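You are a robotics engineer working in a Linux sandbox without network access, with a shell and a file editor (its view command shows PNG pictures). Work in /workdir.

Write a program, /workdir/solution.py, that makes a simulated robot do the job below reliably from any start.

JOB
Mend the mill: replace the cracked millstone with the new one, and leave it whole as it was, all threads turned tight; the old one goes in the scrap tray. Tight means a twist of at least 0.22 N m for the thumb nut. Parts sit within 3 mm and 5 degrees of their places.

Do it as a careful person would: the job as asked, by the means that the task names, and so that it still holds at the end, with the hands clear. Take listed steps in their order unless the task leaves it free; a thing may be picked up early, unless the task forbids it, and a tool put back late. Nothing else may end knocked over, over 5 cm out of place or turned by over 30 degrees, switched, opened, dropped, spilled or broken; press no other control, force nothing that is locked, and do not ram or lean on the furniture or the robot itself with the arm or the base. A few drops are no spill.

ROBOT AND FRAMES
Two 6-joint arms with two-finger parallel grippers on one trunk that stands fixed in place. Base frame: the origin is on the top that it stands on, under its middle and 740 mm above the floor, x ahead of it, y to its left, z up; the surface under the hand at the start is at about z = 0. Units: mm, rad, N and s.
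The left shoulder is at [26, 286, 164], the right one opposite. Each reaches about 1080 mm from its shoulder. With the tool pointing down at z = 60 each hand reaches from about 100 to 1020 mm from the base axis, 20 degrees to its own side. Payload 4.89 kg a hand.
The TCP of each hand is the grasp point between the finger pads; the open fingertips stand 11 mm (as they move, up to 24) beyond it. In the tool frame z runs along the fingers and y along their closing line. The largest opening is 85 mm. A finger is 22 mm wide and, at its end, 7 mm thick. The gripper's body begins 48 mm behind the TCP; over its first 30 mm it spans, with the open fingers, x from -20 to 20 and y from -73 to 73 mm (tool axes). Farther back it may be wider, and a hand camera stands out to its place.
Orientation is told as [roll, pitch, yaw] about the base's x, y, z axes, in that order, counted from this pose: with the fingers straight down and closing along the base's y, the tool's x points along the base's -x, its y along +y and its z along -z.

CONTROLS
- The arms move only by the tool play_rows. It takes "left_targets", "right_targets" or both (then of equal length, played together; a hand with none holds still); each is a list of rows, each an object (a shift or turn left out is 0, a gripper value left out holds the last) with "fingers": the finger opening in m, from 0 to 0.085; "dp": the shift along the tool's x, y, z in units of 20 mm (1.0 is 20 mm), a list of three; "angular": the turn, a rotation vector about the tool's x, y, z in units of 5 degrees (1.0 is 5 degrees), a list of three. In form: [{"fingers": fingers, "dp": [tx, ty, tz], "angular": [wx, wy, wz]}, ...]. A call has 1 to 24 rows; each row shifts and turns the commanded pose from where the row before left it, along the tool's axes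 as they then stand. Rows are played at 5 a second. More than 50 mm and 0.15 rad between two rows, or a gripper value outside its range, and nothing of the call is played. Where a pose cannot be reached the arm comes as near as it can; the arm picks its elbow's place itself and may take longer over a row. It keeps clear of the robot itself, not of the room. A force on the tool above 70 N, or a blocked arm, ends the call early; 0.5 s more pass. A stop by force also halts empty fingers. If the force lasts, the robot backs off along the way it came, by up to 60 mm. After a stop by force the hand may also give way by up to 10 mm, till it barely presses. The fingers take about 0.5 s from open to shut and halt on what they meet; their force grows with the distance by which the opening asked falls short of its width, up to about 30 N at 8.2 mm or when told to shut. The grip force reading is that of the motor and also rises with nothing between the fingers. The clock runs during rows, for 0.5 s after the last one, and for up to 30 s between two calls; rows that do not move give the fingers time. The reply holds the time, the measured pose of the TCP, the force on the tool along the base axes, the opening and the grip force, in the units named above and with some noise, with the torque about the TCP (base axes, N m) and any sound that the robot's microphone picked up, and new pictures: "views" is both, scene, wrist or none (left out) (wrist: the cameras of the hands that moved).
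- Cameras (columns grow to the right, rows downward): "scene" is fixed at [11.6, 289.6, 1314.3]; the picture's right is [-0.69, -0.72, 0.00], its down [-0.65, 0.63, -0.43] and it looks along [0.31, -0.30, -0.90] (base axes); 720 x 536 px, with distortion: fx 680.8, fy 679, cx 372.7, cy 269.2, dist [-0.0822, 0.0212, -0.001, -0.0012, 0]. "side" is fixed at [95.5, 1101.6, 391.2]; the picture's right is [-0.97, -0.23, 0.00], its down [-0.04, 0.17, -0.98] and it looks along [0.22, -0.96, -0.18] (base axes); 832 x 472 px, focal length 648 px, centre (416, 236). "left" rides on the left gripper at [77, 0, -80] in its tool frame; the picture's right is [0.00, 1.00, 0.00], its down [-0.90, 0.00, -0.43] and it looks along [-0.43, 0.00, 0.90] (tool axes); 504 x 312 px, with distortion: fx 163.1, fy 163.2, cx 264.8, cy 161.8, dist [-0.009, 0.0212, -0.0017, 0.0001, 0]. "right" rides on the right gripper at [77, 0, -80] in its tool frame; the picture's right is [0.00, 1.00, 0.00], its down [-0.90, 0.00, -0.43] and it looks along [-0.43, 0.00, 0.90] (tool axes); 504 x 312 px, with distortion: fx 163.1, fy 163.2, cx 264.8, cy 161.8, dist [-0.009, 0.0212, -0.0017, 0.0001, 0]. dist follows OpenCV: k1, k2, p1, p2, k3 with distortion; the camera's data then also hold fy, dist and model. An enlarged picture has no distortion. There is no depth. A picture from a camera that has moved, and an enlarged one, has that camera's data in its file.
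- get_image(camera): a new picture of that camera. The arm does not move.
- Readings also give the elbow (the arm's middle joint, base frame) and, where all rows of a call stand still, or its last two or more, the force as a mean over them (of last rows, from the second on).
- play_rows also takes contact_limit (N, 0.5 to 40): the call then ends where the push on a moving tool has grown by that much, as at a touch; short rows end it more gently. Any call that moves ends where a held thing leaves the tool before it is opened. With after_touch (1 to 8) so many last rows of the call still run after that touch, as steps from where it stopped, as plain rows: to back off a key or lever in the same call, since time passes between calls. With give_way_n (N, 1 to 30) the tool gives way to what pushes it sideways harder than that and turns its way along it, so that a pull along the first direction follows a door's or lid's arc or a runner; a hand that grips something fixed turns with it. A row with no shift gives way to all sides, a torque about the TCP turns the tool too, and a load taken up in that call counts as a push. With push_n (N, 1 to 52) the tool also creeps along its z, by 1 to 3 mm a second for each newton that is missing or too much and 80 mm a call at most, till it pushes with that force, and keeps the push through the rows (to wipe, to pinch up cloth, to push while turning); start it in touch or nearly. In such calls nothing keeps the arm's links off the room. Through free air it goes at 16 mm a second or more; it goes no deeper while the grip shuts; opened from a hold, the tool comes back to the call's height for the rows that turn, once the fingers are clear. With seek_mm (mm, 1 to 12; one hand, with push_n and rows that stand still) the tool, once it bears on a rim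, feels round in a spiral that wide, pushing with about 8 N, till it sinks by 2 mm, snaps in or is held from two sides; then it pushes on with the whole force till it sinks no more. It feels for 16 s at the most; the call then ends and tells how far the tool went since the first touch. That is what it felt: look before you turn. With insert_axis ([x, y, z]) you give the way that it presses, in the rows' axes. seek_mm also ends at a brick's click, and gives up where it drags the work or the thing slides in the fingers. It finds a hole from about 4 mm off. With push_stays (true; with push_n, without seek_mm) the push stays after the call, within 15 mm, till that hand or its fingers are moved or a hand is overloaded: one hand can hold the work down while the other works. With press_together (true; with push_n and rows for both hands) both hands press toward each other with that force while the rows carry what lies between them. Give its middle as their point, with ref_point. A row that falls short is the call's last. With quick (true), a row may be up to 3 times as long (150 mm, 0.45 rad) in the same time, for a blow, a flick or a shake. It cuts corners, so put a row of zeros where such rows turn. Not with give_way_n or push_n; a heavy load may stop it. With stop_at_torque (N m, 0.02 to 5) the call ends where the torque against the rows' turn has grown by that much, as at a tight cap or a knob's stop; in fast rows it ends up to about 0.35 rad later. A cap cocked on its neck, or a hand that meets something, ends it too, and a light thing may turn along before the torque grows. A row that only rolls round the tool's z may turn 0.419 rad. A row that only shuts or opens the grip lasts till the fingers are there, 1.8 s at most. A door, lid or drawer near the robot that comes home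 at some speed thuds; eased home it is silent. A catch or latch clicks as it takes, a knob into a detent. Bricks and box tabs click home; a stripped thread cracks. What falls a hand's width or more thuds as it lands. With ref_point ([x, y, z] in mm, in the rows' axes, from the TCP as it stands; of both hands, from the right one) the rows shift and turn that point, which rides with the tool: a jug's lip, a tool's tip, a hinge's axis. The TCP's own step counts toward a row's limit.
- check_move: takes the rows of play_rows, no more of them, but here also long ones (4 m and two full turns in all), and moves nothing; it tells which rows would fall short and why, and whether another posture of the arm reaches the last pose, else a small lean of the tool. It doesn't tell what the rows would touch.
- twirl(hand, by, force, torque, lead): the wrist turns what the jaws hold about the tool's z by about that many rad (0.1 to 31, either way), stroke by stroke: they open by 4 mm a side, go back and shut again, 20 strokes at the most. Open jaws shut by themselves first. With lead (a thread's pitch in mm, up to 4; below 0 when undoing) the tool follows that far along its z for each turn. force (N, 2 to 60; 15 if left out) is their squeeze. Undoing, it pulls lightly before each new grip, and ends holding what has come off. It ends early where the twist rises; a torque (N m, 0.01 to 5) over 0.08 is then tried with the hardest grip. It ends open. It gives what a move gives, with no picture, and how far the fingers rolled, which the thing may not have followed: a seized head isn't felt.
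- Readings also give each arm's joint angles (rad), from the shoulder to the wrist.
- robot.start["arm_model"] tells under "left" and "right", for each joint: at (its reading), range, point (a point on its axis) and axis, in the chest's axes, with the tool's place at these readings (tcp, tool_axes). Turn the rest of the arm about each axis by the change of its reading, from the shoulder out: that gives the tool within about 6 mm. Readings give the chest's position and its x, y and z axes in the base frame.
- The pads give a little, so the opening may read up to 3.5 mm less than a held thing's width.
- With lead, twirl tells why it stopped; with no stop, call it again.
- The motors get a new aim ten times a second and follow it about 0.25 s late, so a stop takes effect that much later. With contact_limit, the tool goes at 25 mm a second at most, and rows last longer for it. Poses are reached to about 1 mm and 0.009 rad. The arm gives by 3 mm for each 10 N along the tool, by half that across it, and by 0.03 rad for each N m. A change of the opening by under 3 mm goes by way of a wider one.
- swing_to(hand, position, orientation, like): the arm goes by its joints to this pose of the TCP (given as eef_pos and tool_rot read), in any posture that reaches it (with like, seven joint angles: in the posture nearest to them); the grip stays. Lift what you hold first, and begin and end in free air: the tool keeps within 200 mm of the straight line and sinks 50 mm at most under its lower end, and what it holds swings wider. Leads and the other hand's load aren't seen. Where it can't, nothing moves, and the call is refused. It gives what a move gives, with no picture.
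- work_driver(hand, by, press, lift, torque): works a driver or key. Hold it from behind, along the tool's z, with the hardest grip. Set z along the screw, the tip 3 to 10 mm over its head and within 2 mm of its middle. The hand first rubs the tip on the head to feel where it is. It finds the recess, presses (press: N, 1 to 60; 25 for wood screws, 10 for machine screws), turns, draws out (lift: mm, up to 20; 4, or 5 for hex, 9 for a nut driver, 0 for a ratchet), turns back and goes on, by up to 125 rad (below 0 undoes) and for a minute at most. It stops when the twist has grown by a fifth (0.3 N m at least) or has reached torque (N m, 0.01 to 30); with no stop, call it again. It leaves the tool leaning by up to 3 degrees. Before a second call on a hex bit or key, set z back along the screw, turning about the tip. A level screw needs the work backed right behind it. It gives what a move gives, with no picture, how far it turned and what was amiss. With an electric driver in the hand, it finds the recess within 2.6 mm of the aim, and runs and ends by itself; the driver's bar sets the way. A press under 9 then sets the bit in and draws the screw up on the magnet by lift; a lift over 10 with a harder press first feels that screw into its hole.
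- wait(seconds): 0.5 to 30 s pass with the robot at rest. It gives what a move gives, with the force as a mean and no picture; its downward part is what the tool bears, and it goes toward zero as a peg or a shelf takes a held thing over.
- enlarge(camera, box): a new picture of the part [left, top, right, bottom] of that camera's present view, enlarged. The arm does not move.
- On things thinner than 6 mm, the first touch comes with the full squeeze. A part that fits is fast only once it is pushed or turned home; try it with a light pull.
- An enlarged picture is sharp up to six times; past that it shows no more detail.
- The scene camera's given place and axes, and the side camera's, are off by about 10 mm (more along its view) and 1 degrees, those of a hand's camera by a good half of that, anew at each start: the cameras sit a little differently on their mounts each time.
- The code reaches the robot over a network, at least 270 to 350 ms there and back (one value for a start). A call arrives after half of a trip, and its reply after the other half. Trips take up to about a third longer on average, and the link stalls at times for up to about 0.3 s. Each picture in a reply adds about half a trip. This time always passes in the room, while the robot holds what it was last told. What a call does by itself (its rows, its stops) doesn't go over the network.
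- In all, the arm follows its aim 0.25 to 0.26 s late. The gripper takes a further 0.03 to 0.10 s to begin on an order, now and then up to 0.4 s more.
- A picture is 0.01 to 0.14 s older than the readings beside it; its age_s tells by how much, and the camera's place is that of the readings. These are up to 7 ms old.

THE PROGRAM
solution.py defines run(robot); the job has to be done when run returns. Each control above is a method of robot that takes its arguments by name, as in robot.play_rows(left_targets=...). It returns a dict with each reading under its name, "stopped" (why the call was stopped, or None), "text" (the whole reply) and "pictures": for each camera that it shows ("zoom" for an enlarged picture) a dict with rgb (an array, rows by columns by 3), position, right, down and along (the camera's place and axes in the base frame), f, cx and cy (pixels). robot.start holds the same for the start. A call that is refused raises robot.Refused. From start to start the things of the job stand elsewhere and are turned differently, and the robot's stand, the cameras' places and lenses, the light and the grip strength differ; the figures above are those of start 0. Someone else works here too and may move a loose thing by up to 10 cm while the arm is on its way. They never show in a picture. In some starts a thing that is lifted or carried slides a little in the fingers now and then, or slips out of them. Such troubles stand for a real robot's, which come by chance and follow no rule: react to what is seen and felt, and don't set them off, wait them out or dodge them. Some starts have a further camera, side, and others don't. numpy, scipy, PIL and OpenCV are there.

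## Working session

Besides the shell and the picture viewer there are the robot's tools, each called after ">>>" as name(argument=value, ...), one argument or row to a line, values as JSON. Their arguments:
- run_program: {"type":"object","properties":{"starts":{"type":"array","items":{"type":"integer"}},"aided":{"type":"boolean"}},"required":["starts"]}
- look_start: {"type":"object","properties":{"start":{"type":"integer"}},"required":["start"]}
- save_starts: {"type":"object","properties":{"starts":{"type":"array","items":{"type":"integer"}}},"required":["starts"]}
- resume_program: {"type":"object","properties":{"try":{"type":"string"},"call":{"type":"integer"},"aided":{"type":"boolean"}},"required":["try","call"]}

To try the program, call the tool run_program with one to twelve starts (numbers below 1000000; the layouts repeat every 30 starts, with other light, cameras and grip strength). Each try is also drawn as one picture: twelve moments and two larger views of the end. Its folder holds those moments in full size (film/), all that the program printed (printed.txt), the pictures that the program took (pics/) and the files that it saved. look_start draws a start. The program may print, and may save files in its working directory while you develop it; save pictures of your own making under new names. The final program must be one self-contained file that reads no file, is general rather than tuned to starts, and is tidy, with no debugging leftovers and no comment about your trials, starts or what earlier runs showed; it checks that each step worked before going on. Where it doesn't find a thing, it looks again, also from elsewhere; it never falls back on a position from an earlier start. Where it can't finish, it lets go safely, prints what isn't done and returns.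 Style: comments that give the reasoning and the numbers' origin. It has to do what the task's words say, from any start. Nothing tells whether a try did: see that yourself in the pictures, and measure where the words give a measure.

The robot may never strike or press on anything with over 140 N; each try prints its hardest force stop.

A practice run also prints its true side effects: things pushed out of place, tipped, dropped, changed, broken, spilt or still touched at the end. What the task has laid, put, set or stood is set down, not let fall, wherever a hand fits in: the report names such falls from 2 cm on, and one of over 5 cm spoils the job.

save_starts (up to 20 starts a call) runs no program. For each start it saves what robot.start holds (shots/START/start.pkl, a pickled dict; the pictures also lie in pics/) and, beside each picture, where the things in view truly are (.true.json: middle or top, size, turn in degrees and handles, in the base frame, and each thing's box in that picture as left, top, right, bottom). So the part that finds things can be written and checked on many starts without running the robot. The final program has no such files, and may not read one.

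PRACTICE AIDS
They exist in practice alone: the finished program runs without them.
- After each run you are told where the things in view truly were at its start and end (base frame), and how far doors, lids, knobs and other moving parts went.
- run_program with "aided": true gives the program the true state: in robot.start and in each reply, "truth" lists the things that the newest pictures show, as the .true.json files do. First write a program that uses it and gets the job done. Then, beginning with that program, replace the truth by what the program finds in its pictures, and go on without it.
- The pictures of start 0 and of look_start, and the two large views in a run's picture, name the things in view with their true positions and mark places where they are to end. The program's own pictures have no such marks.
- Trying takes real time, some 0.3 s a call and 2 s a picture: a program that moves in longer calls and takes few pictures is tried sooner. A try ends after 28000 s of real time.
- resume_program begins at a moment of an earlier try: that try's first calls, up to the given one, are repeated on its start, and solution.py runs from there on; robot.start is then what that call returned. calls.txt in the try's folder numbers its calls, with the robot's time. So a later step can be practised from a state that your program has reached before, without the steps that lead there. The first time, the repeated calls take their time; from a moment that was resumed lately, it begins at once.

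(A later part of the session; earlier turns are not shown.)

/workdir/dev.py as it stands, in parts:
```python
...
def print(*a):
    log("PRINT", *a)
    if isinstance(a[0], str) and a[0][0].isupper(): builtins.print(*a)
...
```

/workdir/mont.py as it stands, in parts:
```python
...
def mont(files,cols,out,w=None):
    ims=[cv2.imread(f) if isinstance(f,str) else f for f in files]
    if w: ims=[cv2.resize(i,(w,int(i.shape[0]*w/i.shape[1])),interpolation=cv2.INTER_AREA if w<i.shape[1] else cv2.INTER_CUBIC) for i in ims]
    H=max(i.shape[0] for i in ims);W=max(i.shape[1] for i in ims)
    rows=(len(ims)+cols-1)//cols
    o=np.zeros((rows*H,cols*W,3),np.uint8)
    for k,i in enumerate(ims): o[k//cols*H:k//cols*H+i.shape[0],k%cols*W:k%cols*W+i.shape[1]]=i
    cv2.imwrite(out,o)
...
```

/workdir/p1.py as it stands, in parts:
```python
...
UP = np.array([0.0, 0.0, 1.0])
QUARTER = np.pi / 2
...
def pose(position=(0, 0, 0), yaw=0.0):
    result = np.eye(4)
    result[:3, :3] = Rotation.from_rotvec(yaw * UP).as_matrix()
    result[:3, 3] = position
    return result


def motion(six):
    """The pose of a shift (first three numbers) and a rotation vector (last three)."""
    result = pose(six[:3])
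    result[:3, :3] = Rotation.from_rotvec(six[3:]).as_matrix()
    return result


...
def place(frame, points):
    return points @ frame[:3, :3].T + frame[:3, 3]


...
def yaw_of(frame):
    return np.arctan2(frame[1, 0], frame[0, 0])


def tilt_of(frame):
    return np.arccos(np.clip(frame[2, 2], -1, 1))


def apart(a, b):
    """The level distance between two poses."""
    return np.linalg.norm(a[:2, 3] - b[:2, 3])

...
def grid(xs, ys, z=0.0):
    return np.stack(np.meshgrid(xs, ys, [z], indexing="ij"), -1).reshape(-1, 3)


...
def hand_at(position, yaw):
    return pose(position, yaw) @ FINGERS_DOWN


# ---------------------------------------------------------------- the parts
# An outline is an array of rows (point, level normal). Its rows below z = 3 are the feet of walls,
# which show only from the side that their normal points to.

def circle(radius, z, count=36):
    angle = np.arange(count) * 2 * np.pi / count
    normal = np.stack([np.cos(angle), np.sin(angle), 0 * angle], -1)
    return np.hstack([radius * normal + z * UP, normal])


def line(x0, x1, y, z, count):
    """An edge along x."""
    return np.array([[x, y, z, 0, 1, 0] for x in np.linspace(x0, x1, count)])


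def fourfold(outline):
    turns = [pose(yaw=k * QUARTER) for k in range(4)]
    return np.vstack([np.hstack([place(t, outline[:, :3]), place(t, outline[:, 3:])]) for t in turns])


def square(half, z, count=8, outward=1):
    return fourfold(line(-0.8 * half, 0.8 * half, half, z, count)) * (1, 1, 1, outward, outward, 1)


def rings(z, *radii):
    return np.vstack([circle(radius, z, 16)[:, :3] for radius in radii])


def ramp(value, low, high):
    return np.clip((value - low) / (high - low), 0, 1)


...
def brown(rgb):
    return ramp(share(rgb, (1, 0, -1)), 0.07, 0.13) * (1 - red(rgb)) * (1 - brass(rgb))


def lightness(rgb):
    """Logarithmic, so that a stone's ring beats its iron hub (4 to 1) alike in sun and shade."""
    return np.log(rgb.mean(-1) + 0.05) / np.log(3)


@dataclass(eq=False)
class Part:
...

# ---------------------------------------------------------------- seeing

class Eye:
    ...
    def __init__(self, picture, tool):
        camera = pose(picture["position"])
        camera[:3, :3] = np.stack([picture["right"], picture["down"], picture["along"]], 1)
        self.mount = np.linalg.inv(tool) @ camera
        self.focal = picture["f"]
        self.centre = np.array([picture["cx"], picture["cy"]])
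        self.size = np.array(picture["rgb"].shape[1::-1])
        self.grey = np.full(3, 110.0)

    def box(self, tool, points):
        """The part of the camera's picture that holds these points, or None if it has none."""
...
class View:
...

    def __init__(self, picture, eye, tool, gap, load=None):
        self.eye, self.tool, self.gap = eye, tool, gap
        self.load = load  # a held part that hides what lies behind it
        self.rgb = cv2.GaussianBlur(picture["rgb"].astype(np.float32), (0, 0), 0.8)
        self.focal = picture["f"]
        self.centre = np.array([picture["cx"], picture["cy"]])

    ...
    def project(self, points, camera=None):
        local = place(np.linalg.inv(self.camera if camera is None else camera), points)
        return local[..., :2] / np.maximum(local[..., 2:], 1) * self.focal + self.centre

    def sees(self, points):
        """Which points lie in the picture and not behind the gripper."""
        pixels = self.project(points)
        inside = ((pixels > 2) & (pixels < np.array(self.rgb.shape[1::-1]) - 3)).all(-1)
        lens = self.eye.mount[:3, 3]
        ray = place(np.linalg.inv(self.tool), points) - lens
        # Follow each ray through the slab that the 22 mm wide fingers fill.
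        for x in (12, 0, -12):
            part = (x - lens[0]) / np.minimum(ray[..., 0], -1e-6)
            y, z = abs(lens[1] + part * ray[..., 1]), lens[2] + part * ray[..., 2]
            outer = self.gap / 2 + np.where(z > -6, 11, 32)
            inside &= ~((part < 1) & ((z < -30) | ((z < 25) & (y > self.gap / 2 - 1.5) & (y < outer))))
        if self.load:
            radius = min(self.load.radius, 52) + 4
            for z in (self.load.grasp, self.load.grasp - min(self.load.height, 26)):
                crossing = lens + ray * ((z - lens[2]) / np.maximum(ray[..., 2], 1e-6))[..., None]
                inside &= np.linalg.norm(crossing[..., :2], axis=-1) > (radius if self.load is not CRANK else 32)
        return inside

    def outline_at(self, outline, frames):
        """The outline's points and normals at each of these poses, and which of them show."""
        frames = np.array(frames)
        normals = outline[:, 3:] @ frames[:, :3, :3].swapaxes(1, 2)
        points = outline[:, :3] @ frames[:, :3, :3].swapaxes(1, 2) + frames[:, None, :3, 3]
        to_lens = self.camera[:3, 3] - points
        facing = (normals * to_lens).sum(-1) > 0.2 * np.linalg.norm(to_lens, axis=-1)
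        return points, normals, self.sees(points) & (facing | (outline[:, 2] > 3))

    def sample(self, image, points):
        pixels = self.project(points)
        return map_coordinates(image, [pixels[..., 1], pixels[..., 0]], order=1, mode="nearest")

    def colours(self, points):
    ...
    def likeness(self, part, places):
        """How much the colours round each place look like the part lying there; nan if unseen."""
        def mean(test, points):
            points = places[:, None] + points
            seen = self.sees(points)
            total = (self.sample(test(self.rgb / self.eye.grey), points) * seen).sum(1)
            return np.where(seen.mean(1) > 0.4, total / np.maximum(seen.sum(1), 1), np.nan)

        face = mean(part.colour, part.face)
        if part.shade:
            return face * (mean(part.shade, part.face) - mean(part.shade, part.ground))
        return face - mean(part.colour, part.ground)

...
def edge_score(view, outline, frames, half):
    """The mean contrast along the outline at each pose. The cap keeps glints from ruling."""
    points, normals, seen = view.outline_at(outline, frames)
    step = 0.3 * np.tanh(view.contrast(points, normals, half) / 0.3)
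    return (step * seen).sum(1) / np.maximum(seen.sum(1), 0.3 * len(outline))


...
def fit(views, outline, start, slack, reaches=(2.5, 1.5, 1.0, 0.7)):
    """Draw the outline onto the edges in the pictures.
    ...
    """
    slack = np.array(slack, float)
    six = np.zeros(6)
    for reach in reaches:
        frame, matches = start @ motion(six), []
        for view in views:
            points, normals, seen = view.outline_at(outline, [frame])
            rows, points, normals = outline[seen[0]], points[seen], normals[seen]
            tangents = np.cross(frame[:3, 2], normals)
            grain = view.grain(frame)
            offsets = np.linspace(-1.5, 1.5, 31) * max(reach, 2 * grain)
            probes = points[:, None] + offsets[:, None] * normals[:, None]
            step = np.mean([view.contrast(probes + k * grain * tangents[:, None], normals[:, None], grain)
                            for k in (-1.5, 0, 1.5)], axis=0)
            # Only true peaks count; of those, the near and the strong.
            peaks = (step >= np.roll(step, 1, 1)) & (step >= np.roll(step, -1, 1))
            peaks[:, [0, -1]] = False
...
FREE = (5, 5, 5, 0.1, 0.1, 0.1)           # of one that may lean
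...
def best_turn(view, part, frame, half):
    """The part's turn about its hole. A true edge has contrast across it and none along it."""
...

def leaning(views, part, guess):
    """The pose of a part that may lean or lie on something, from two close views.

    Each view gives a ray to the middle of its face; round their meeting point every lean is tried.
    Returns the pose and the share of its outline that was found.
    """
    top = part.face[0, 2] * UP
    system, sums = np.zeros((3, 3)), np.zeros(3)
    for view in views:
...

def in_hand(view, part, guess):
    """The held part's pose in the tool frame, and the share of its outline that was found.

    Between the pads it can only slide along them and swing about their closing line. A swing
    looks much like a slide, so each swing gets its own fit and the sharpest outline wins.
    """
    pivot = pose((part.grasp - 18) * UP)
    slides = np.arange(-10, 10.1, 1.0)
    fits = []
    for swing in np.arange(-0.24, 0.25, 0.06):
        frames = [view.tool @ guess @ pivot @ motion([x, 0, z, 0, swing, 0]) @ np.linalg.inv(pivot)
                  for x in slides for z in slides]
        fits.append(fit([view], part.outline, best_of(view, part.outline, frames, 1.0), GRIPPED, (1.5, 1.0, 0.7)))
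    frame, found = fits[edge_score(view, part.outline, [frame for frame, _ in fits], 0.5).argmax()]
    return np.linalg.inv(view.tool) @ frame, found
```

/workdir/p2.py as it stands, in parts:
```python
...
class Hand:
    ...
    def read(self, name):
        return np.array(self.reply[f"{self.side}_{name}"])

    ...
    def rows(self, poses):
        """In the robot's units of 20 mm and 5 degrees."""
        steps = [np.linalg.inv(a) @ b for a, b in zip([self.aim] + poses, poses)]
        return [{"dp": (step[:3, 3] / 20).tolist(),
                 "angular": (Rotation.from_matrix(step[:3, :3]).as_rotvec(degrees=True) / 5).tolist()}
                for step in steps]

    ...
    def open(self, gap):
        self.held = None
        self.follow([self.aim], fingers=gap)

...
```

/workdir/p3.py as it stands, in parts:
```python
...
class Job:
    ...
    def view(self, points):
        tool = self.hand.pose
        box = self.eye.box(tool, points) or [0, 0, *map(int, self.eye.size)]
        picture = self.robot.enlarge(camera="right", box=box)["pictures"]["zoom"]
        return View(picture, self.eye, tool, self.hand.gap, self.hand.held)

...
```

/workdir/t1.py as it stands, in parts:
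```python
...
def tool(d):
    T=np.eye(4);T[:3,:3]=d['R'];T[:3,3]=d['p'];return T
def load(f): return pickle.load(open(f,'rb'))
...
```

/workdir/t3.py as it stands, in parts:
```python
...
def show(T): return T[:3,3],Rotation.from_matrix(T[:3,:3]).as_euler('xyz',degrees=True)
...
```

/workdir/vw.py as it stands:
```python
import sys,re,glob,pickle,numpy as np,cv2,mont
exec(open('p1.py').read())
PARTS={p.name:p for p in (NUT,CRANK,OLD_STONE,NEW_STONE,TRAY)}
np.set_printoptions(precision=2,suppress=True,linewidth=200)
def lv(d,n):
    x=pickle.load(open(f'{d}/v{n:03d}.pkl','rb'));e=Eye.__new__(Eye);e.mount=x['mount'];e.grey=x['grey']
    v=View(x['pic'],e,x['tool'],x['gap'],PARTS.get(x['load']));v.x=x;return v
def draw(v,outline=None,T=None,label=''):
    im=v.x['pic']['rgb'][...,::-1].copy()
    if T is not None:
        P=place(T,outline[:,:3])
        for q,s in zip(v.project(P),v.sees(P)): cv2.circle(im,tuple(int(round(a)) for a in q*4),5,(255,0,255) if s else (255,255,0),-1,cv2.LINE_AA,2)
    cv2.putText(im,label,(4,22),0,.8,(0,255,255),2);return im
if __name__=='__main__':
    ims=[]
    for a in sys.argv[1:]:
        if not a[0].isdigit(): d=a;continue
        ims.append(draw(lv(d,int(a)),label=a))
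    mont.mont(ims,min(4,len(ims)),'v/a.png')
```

```bash
cd /workdir && mkdir -p bak && cp p1.py p2.py p3.py dev.py bak/ && python3 - <<'E'
s=open('p1.py').read()
def rep(a,b):
    global s
    assert s.count(a)==1,(s.count(a),a)
    s=s.replace(a,b)

rep('''def tilt_of(frame):
    return np.arccos(np.clip(frame[2, 2], -1, 1))
''','''def tilt_of(frame):
    return np.arccos(np.clip(frame[2, 2], -1, 1))


def unit(vectors):
    return vectors / np.linalg.norm(vectors, axis=-1, keepdims=True).clip(1e-9)
''')
rep('''# An outline is an array of rows (point, level normal). Its rows below z = 3 are the feet of walls,
# which show only from the side that their normal points to.

def circle(radius, z, count=36):
    angle = np.arange(count) * 2 * np.pi / count
    normal = np.stack([np.cos(angle), np.sin(angle), 0 * angle], -1)
    return np.hstack([radius * normal + z * UP, normal])


def line(x0, x1, y, z, count):
    """An edge along x."""
    return np.array([[x, y, z, 0, 1, 0] for x in np.linspace(x0, x1, count)])
''','''# An outline is an array of rows (point on an edge, normal of the wall there). Below z = 3 the wall
# meets the underside, elsewhere a face that looks up. The wall of a hole has `outward` = -1.

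def circle(radius, z, count=36, outward=1):
    angle = np.arange(count) * 2 * np.pi / count
    normal = np.stack([np.cos(angle), np.sin(angle), 0 * angle], -1)
    return np.hstack([radius * normal + z * UP, outward * normal])


def line(x0, x1, y, z, count):
    """An edge along x."""
    return np.array([[x, y, z, 0, np.sign(y), 0] for x in np.linspace(x0, x1, count)])
''')
a=s.index('@dataclass(eq=False)'); b=s.index('# ---------------------------------------------------------------- seeing')
s=s[:a]+'''def pale(rgb):
    return ramp(lightness(rgb), -0.6, 0.5)  # the stones 0.1 and 0.45; the mill's base -0.5


def iron(rgb):
    return 1 - ramp(lightness(rgb), -0.7, -0.2)  # -0.9; table 0


def beech(rgb):
    return brown(rgb) * pale(rgb)


@dataclass(eq=False)
class Part:
    name: str
    colour: Callable
    face: np.ndarray      # points that show the part, however it is turned about its hole
    ground: np.ndarray    # points that show its hole or what lies round it
    outline: np.ndarray
    period: float         # the turn after which it looks the same; 0 for a round part
    radius: float         # how far it extends from its hole
    columns: np.ndarray   # its bulk, as rows (middle of the top, radius)
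    marks: np.ndarray = None  # edges that tell its turn
    lobes: np.ndarray = None  # points that have its colour only at the right turn
    stony: bool = False       # told from its ground by lightness rather than by colour
    hull: np.ndarray = None   # the upper and lower edges of its coloured body
    stalk: tuple = None       # what tells up from down: (points in it, its colour)
    hold: tuple = None        # the proper grip: (x, height of the fingertips, width)
    round_hold: tuple = None  # the same on a round piece, which the fingers can take from any side
    weight: float = 0.0

    @property
    def top(self):
        return self.face[0, 2]


# The sizes are measured on the parts. Each hold leaves the fingertips 2 to 3 mm above whatever
# lies under the gripped faces.
NUT = Part("thumb nut", brass, rings(16, 9, 13), rings(16, 27),
           np.vstack([circle(16.5, 16, 48), circle(5.8, 16, 24, -1), circle(16.7, 0, 40)]),
           period=0, radius=17, columns=np.array([[0, 0, 16, 17]]),
           hull=np.vstack([circle(16.7, z, 24) for z in (0, 16)]),
           hold=(0, 2.5, 34), round_hold=(0, 2.5, 34), weight=1.1)
HUB = np.vstack([square(19.9, 11.6), square(11.6, 11.6, outward=-1),
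                 line(25, 62, 13, 10, 8), line(25, 62, -13, 10, 8)])
CRANK = Part("crank", green, rings(12, 17.5, 19), rings(12, 3, 38),
             np.vstack([HUB, square(20, 0.5), square(11.5, 2, outward=-1)]),
             period=2 * np.pi, radius=94,
             columns=np.array([[0, 0, 12, 25], [32, 0, 10, 14], [54, 0, 10, 14], [80, 0, 58, 13]]),
             marks=HUB, lobes=grid(np.linspace(26, 60, 6), (-8, 0, 8), 11),
             hull=np.vstack([square(half, z, 3, way) for half, way in ((20, 1), (11.5, -1)) for z in (0, 12)]
                            + [line(26, 88, y, z, 6) for y in (-13, 13) for z in (0, 10)]),
             stalk=(np.vstack([rings(z, 7)[::4] for z in (20, 35, 50)]) + (80, 0, 0), beech),
             hold=(0, 1, 40), round_hold=(80, 26, 24), weight=1.7)
STONE = dict(face=rings(26, 38, 47), ground=rings(26, 8, 20, 72),
             outline=np.vstack([circle(52, 25.5, 48), circle(33, 26, 36, -1), circle(5.5, 50, 16, -1),
                                square(9.5, 50, 5)]),
             period=QUARTER, radius=52, columns=np.array([[0, 0, 26, 52], [0, 0, 50, 19]]),
             marks=np.vstack([square(9.5, 50), square(11, 48.5)]), stony=True,
             hull=np.vstack([circle(r, z, 20, way) for r, way in ((52, 1), (33, -1)) for z in (0, 26)]),
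             stalk=(np.vstack([rings(36, 15)[::2], rings(48, 8)[::2]]), iron),
             hold=(0, 40.5, 22), round_hold=(0, 28, 38), weight=5.4)
OLD_STONE = Part("cracked millstone", brown, **STONE)
NEW_STONE = Part("new millstone", cream, **STONE)
TRAY_RIM = fourfold(line(-70, 70, 76, 25, 12))[:, :3]
TRAY = Part("scrap tray", red, rings(25, 68, 77), rings(25, 112, 120),
            np.vstack([square(77.7, 25, 14), square(80.3, 23, 14)]),
            period=QUARTER, radius=110, columns=np.insert(TRAY_RIM, 3, 7, axis=1),
            marks=square(80, 25, 14), lobes=TRAY_RIM)

TIP = 23  # how far the nearly shut fingertips stand beyond the TCP


def grip_on(hold, yaw=0.0, pitch=0.0):
    """The tool's pose in the part's frame. Pitched, a pad (22 mm wide) keeps its lower corner at
    the hold's height and just short of the middle."""
    x, z, _ = hold
    corner = pose((8 * np.sin(pitch), 0, 11 * abs(np.sin(pitch))))
    return pose((x, 0, z), yaw) @ corner @ motion([0, 0, 0, 0, -pitch, 0]) @ hand_at(TIP * UP, 0)


'''+s[b:]

rep('''    def __init__(self, picture, eye, tool, gap, load=None):
        self.eye, self.tool, self.gap = eye, tool, gap
        self.load = load  # a held part that hides what lies behind it
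''','''    def __init__(self, picture, eye, tool, gap, load=()):
        self.eye, self.tool, self.gap = eye, tool, gap
        self.load = load  # the columns of a held part, in the tool frame; it hides what lies behind
''')
rep('''        if self.load:
            radius = min(self.load.radius, 52) + 4
            for z in (self.load.grasp, self.load.grasp - min(self.load.height, 26)):
                crossing = lens + ray * ((z - lens[2]) / np.maximum(ray[..., 2], 1e-6))[..., None]
                inside &= np.linalg.norm(crossing[..., :2], axis=-1) > (radius if self.load is not CRANK else 32)
        return inside
''','''        for x, y, top, radius in self.load:
            for z in (top, top + 26):
                crossing = lens + ray * ((z - lens[2]) / np.maximum(ray[..., 2], 1e-6))[..., None]
                inside &= np.linalg.norm(crossing[..., :2] - (x, y), axis=-1) > radius + 4
        return inside
''')
a=s.index('    def outline_at('); b=s.index('    def sample(')
s=s[:a]+'''    def edges(self, outline, frames):
        """The outline at each of these poses: its points, the directions across it as the lens
        sees it (outward where it bounds the part), and how far wall and face turn to the lens."""
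        frames = np.array(frames)
        turns = frames[:, :3, :3].swapaxes(1, 2)
        points = outline[:, :3] @ turns + frames[:, None, :3, 3]
        walls = outline[:, 3:] @ turns
        faces = np.where(outline[:, 2:3] > 3, 1, -1) * frames[:, None, :3, 2]
        to_lens = unit(self.camera[:3, 3] - points)
        wall, face = (walls * to_lens).sum(-1), (faces * to_lens).sum(-1)
        across = unit(face[..., None] * walls - wall[..., None] * faces) * np.sign(face)[..., None]
        return points, across, wall, face

    def outline_at(self, outline, frames):
        """The outline's points and directions across at each of these poses, and which show."""
        points, across, wall, face = self.edges(outline, frames)
        return points, across, self.sees(points) & ((wall > 0.2) | (face > 0))

'''+s[b:]
rep('''        if part.shade:
            return face * (mean(part.shade, part.face) - mean(part.shade, part.ground))
''','''        if part.stony:
            return face * (mean(lightness, part.face) - mean(lightness, part.ground))
''')
rep('''    def sample(self, image, points):
        pixels = self.project(points)
        return map_coordinates(image, [pixels[..., 1], pixels[..., 0]], order=1, mode="nearest")
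''','''    def image(self, test):
        """The picture as a colour test sees it."""
        if test not in self.tested:
            self.tested[test] = test(self.rgb / self.eye.grey)
        return self.tested[test]

    def sample(self, image, points):
        pixels = self.project(points)
        return map_coordinates(image, [pixels[..., 1], pixels[..., 0]], order=1, mode="nearest")
''')
rep('''        self.centre = np.array([picture["cx"], picture["cy"]])

    @property
    def camera(self):''','''        self.centre = np.array([picture["cx"], picture["cy"]])
        self.tested = {}

    @property
    def camera(self):''')
rep("self.sample(test(self.rgb / self.eye.grey), points)","self.sample(self.image(test), points)")
rep("tangents = np.cross(frame[:3, 2], normals)","tangents = np.cross(UP, rows[:, 3:]) @ frame[:3, :3].T")
a=s.index('def leaning('); b=s.index('def in_hand(')
s=s[:a]+'''def shape_score(view, part, frames, half):
    """How well the part's silhouette at each pose parts its colour from what lies behind it."""
    tone = view.image(part.colour) * (view.image(pale) if part.stony else 1)
    points, across, wall, face = view.edges(part.hull, frames)
    hole = (part.hull[:, :2] * part.hull[:, 3:5]).sum(1) < 0
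    bounds = (wall * face < 0) & ~(hole & (face < 0))
    seen = view.sees(points)
    inner, outer = (view.sample(tone, points + side * half * across) for side in (-1, 1))
    score = ((1.3 * inner - outer) * bounds * seen).sum(1) / np.maximum(bounds.sum(1), 1)
    if part.stalk:
        stalk, colour = part.stalk
        points = stalk @ frames[:, :3, :3].swapaxes(1, 2) + frames[:, None, :3, 3]
        score += 0.25 * view.sample(view.image(colour), points).mean(1)
    return score


def lying(views, part, spot):
    """The pose of a part that lies anyhow near this point, and the share of its outline found.

    Many poses climb the silhouette's score side by side, in ever smaller steps, and the worse
    half drops out each round. The edges decide between the last few.
    """
    random = np.random.default_rng(0)
    middle = part.hull[:, :3].mean(0)
    size = min(part.radius, 50)

    def frames_of(turns, middles):
        frames = np.tile(np.eye(4), (len(middles), 1, 1))
        frames[:, :3, :3], frames[:, :3, 3] = turns.as_matrix(), middles - turns.apply(middle)
        return frames

    def score_of(turns, middles, half):
        return sum(shape_score(view, part, frames_of(turns, middles), half) for view in views)

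    count = 1024
    turns = Rotation.from_quat(random.normal(size=(count, 4)))
    middles = spot + random.normal(size=(count, 3)) * size / 4
    for step in np.geomspace(size / 4, 0.7, 8):
        half = np.clip(step, 1.5, 6)
        score = score_of(turns, middles, half)
        for _ in range(8):
            tries = max(1, 256 // count)
            which = np.tile(np.arange(count), tries)
            noise = random.normal(size=(len(which), 6)) * step * random.random((len(which), 1))
            new_turns = Rotation.from_rotvec(noise[:, 3:] / size * 1.5) * turns[which]
            new_middles = middles[which] + noise[:, :3]
            scores = np.r_[score, score_of(new_turns, new_middles, half)]
            best = scores.reshape(-1, count).argmax(0) * count + np.arange(count)
            turns = Rotation.concatenate([turns, new_turns])[best]
            middles, score = np.vstack([middles, new_middles])[best], scores[best]
        count //= 2
        keep = np.argsort(-score)[:count]
        turns, middles = turns[keep], middles[keep]

    fits, outline = [], np.vstack([part.outline, part.hull])
    for frame in frames_of(turns, middles):
        if part is NUT and tilt_of(frame) > QUARTER:  # its two faces are alike
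            frame = frame @ motion([0, 0, part.top, np.pi, 0, 0])
        if part.stony:
            frame, _ = fit(views, part.hull, frame, FREE, (2.5, 1.5))
            frame = best_turn(min(views, key=lambda view: view.tool[:3, 2] @ frame[:3, 2]), part, frame, 1.0)
        fits.append(fit(views, outline, frame, FREE))
    frames = np.array([frame for frame, _ in fits])
    merit = sum(shape_score(view, part, frames, 1.5) + 3 * edge_score(view, outline, frames, 0.7) for view in views)
    return fits[merit.argmax()]


'''+s[b:]
rep("pivot = pose((part.grasp - 18) * UP)","pivot = pose((part.hold[1] + 5) * UP)")
open('p1.py','w').write(s)
v=open('vw.py').read().replace("PARTS.get(x['load']))","x['load'] if isinstance(x['load'],np.ndarray) else ())")
open('vw.py','w').write(v)
E
cat > t5.py <<'E'
from vw import *
import time
def test(d,ns,part,spot,ims):
    V=[lv(d,n) for n in ns]; t=time.time()
    T,f=lying(V,part,np.array(spot,float))
    c={'crank':(36,0,29),'thumb nut':(0,0,8)}.get(part.name,(0,0,25))
    tr=[(x['centre'],x['yaw'],x['tilt']) for x in V[0].x['truth'] if part.name in x['name']]
    print(d[5:],ns,part.name,place(T,np.array(c)).round(1),'yaw %.0f tilt %.0f found %.2f'%(np.degrees(yaw_of(T)),np.degrees(tilt_of(T)),f),'shape %.2f'%np.mean([shape_score(v,part,T[None],1.5) for v in V]),tr,'%.1fs'%(time.time()-t))
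    ims+=[draw(v,np.vstack([part.outline,part.hull]),T,str(n)) for v,n in zip(V,ns)]
if __name__=='__main__':
    ims=[]
    test('runs/016_start20',(49,50),NEW_STONE,(308,71,98),ims)
    test('runs/016_start20',(17,19),NEW_STONE,(308,71,98),ims)
    test('runs/016_start20',(36,37),NEW_STONE,(494,-19,138),[])
    test('runs/016_start1',(19,20),CRANK,(225,174,12),ims)
    test('runs/016_start1',(23,24),CRANK,(215,170,12),ims)
    mont.mont(ims,4,'v/a.png')
E
python3 t5.py
```

```text
016_start20 (49, 50) new millstone [303.5  70.6 101.7] yaw -167 tilt 53 found 0.75 shape 0.94 [([303.0, 70.0, 102.0], 15.0, 53)] 3.7s
016_start20 (17, 19) new millstone [303.2  70.7 102.2] yaw -74 tilt 53 found 0.69 shape 0.89 [([303.0, 70.0, 102.0], 15.0, 53)] 3.8s
016_start20 (36, 37) new millstone [522.3 -21.1 108.9] yaw 104 tilt 98 found 0.37 shape 0.44 [([303.0, 70.0, 102.0], 15.0, 53)] 3.8s
016_start1 (19, 20) crank [195.6 159.8  28.6] yaw -149 tilt 2 found 0.83 shape 1.06 [([196.0, 159.0, 29.0], -149.0, 0)] 3.0s
016_start1 (23, 24) crank [196.4 165.7  29.6] yaw -153 tilt 2 found 0.82 shape 1.07 [([196.0, 167.0, 29.0], -153.0, 0)] 3.0s
```

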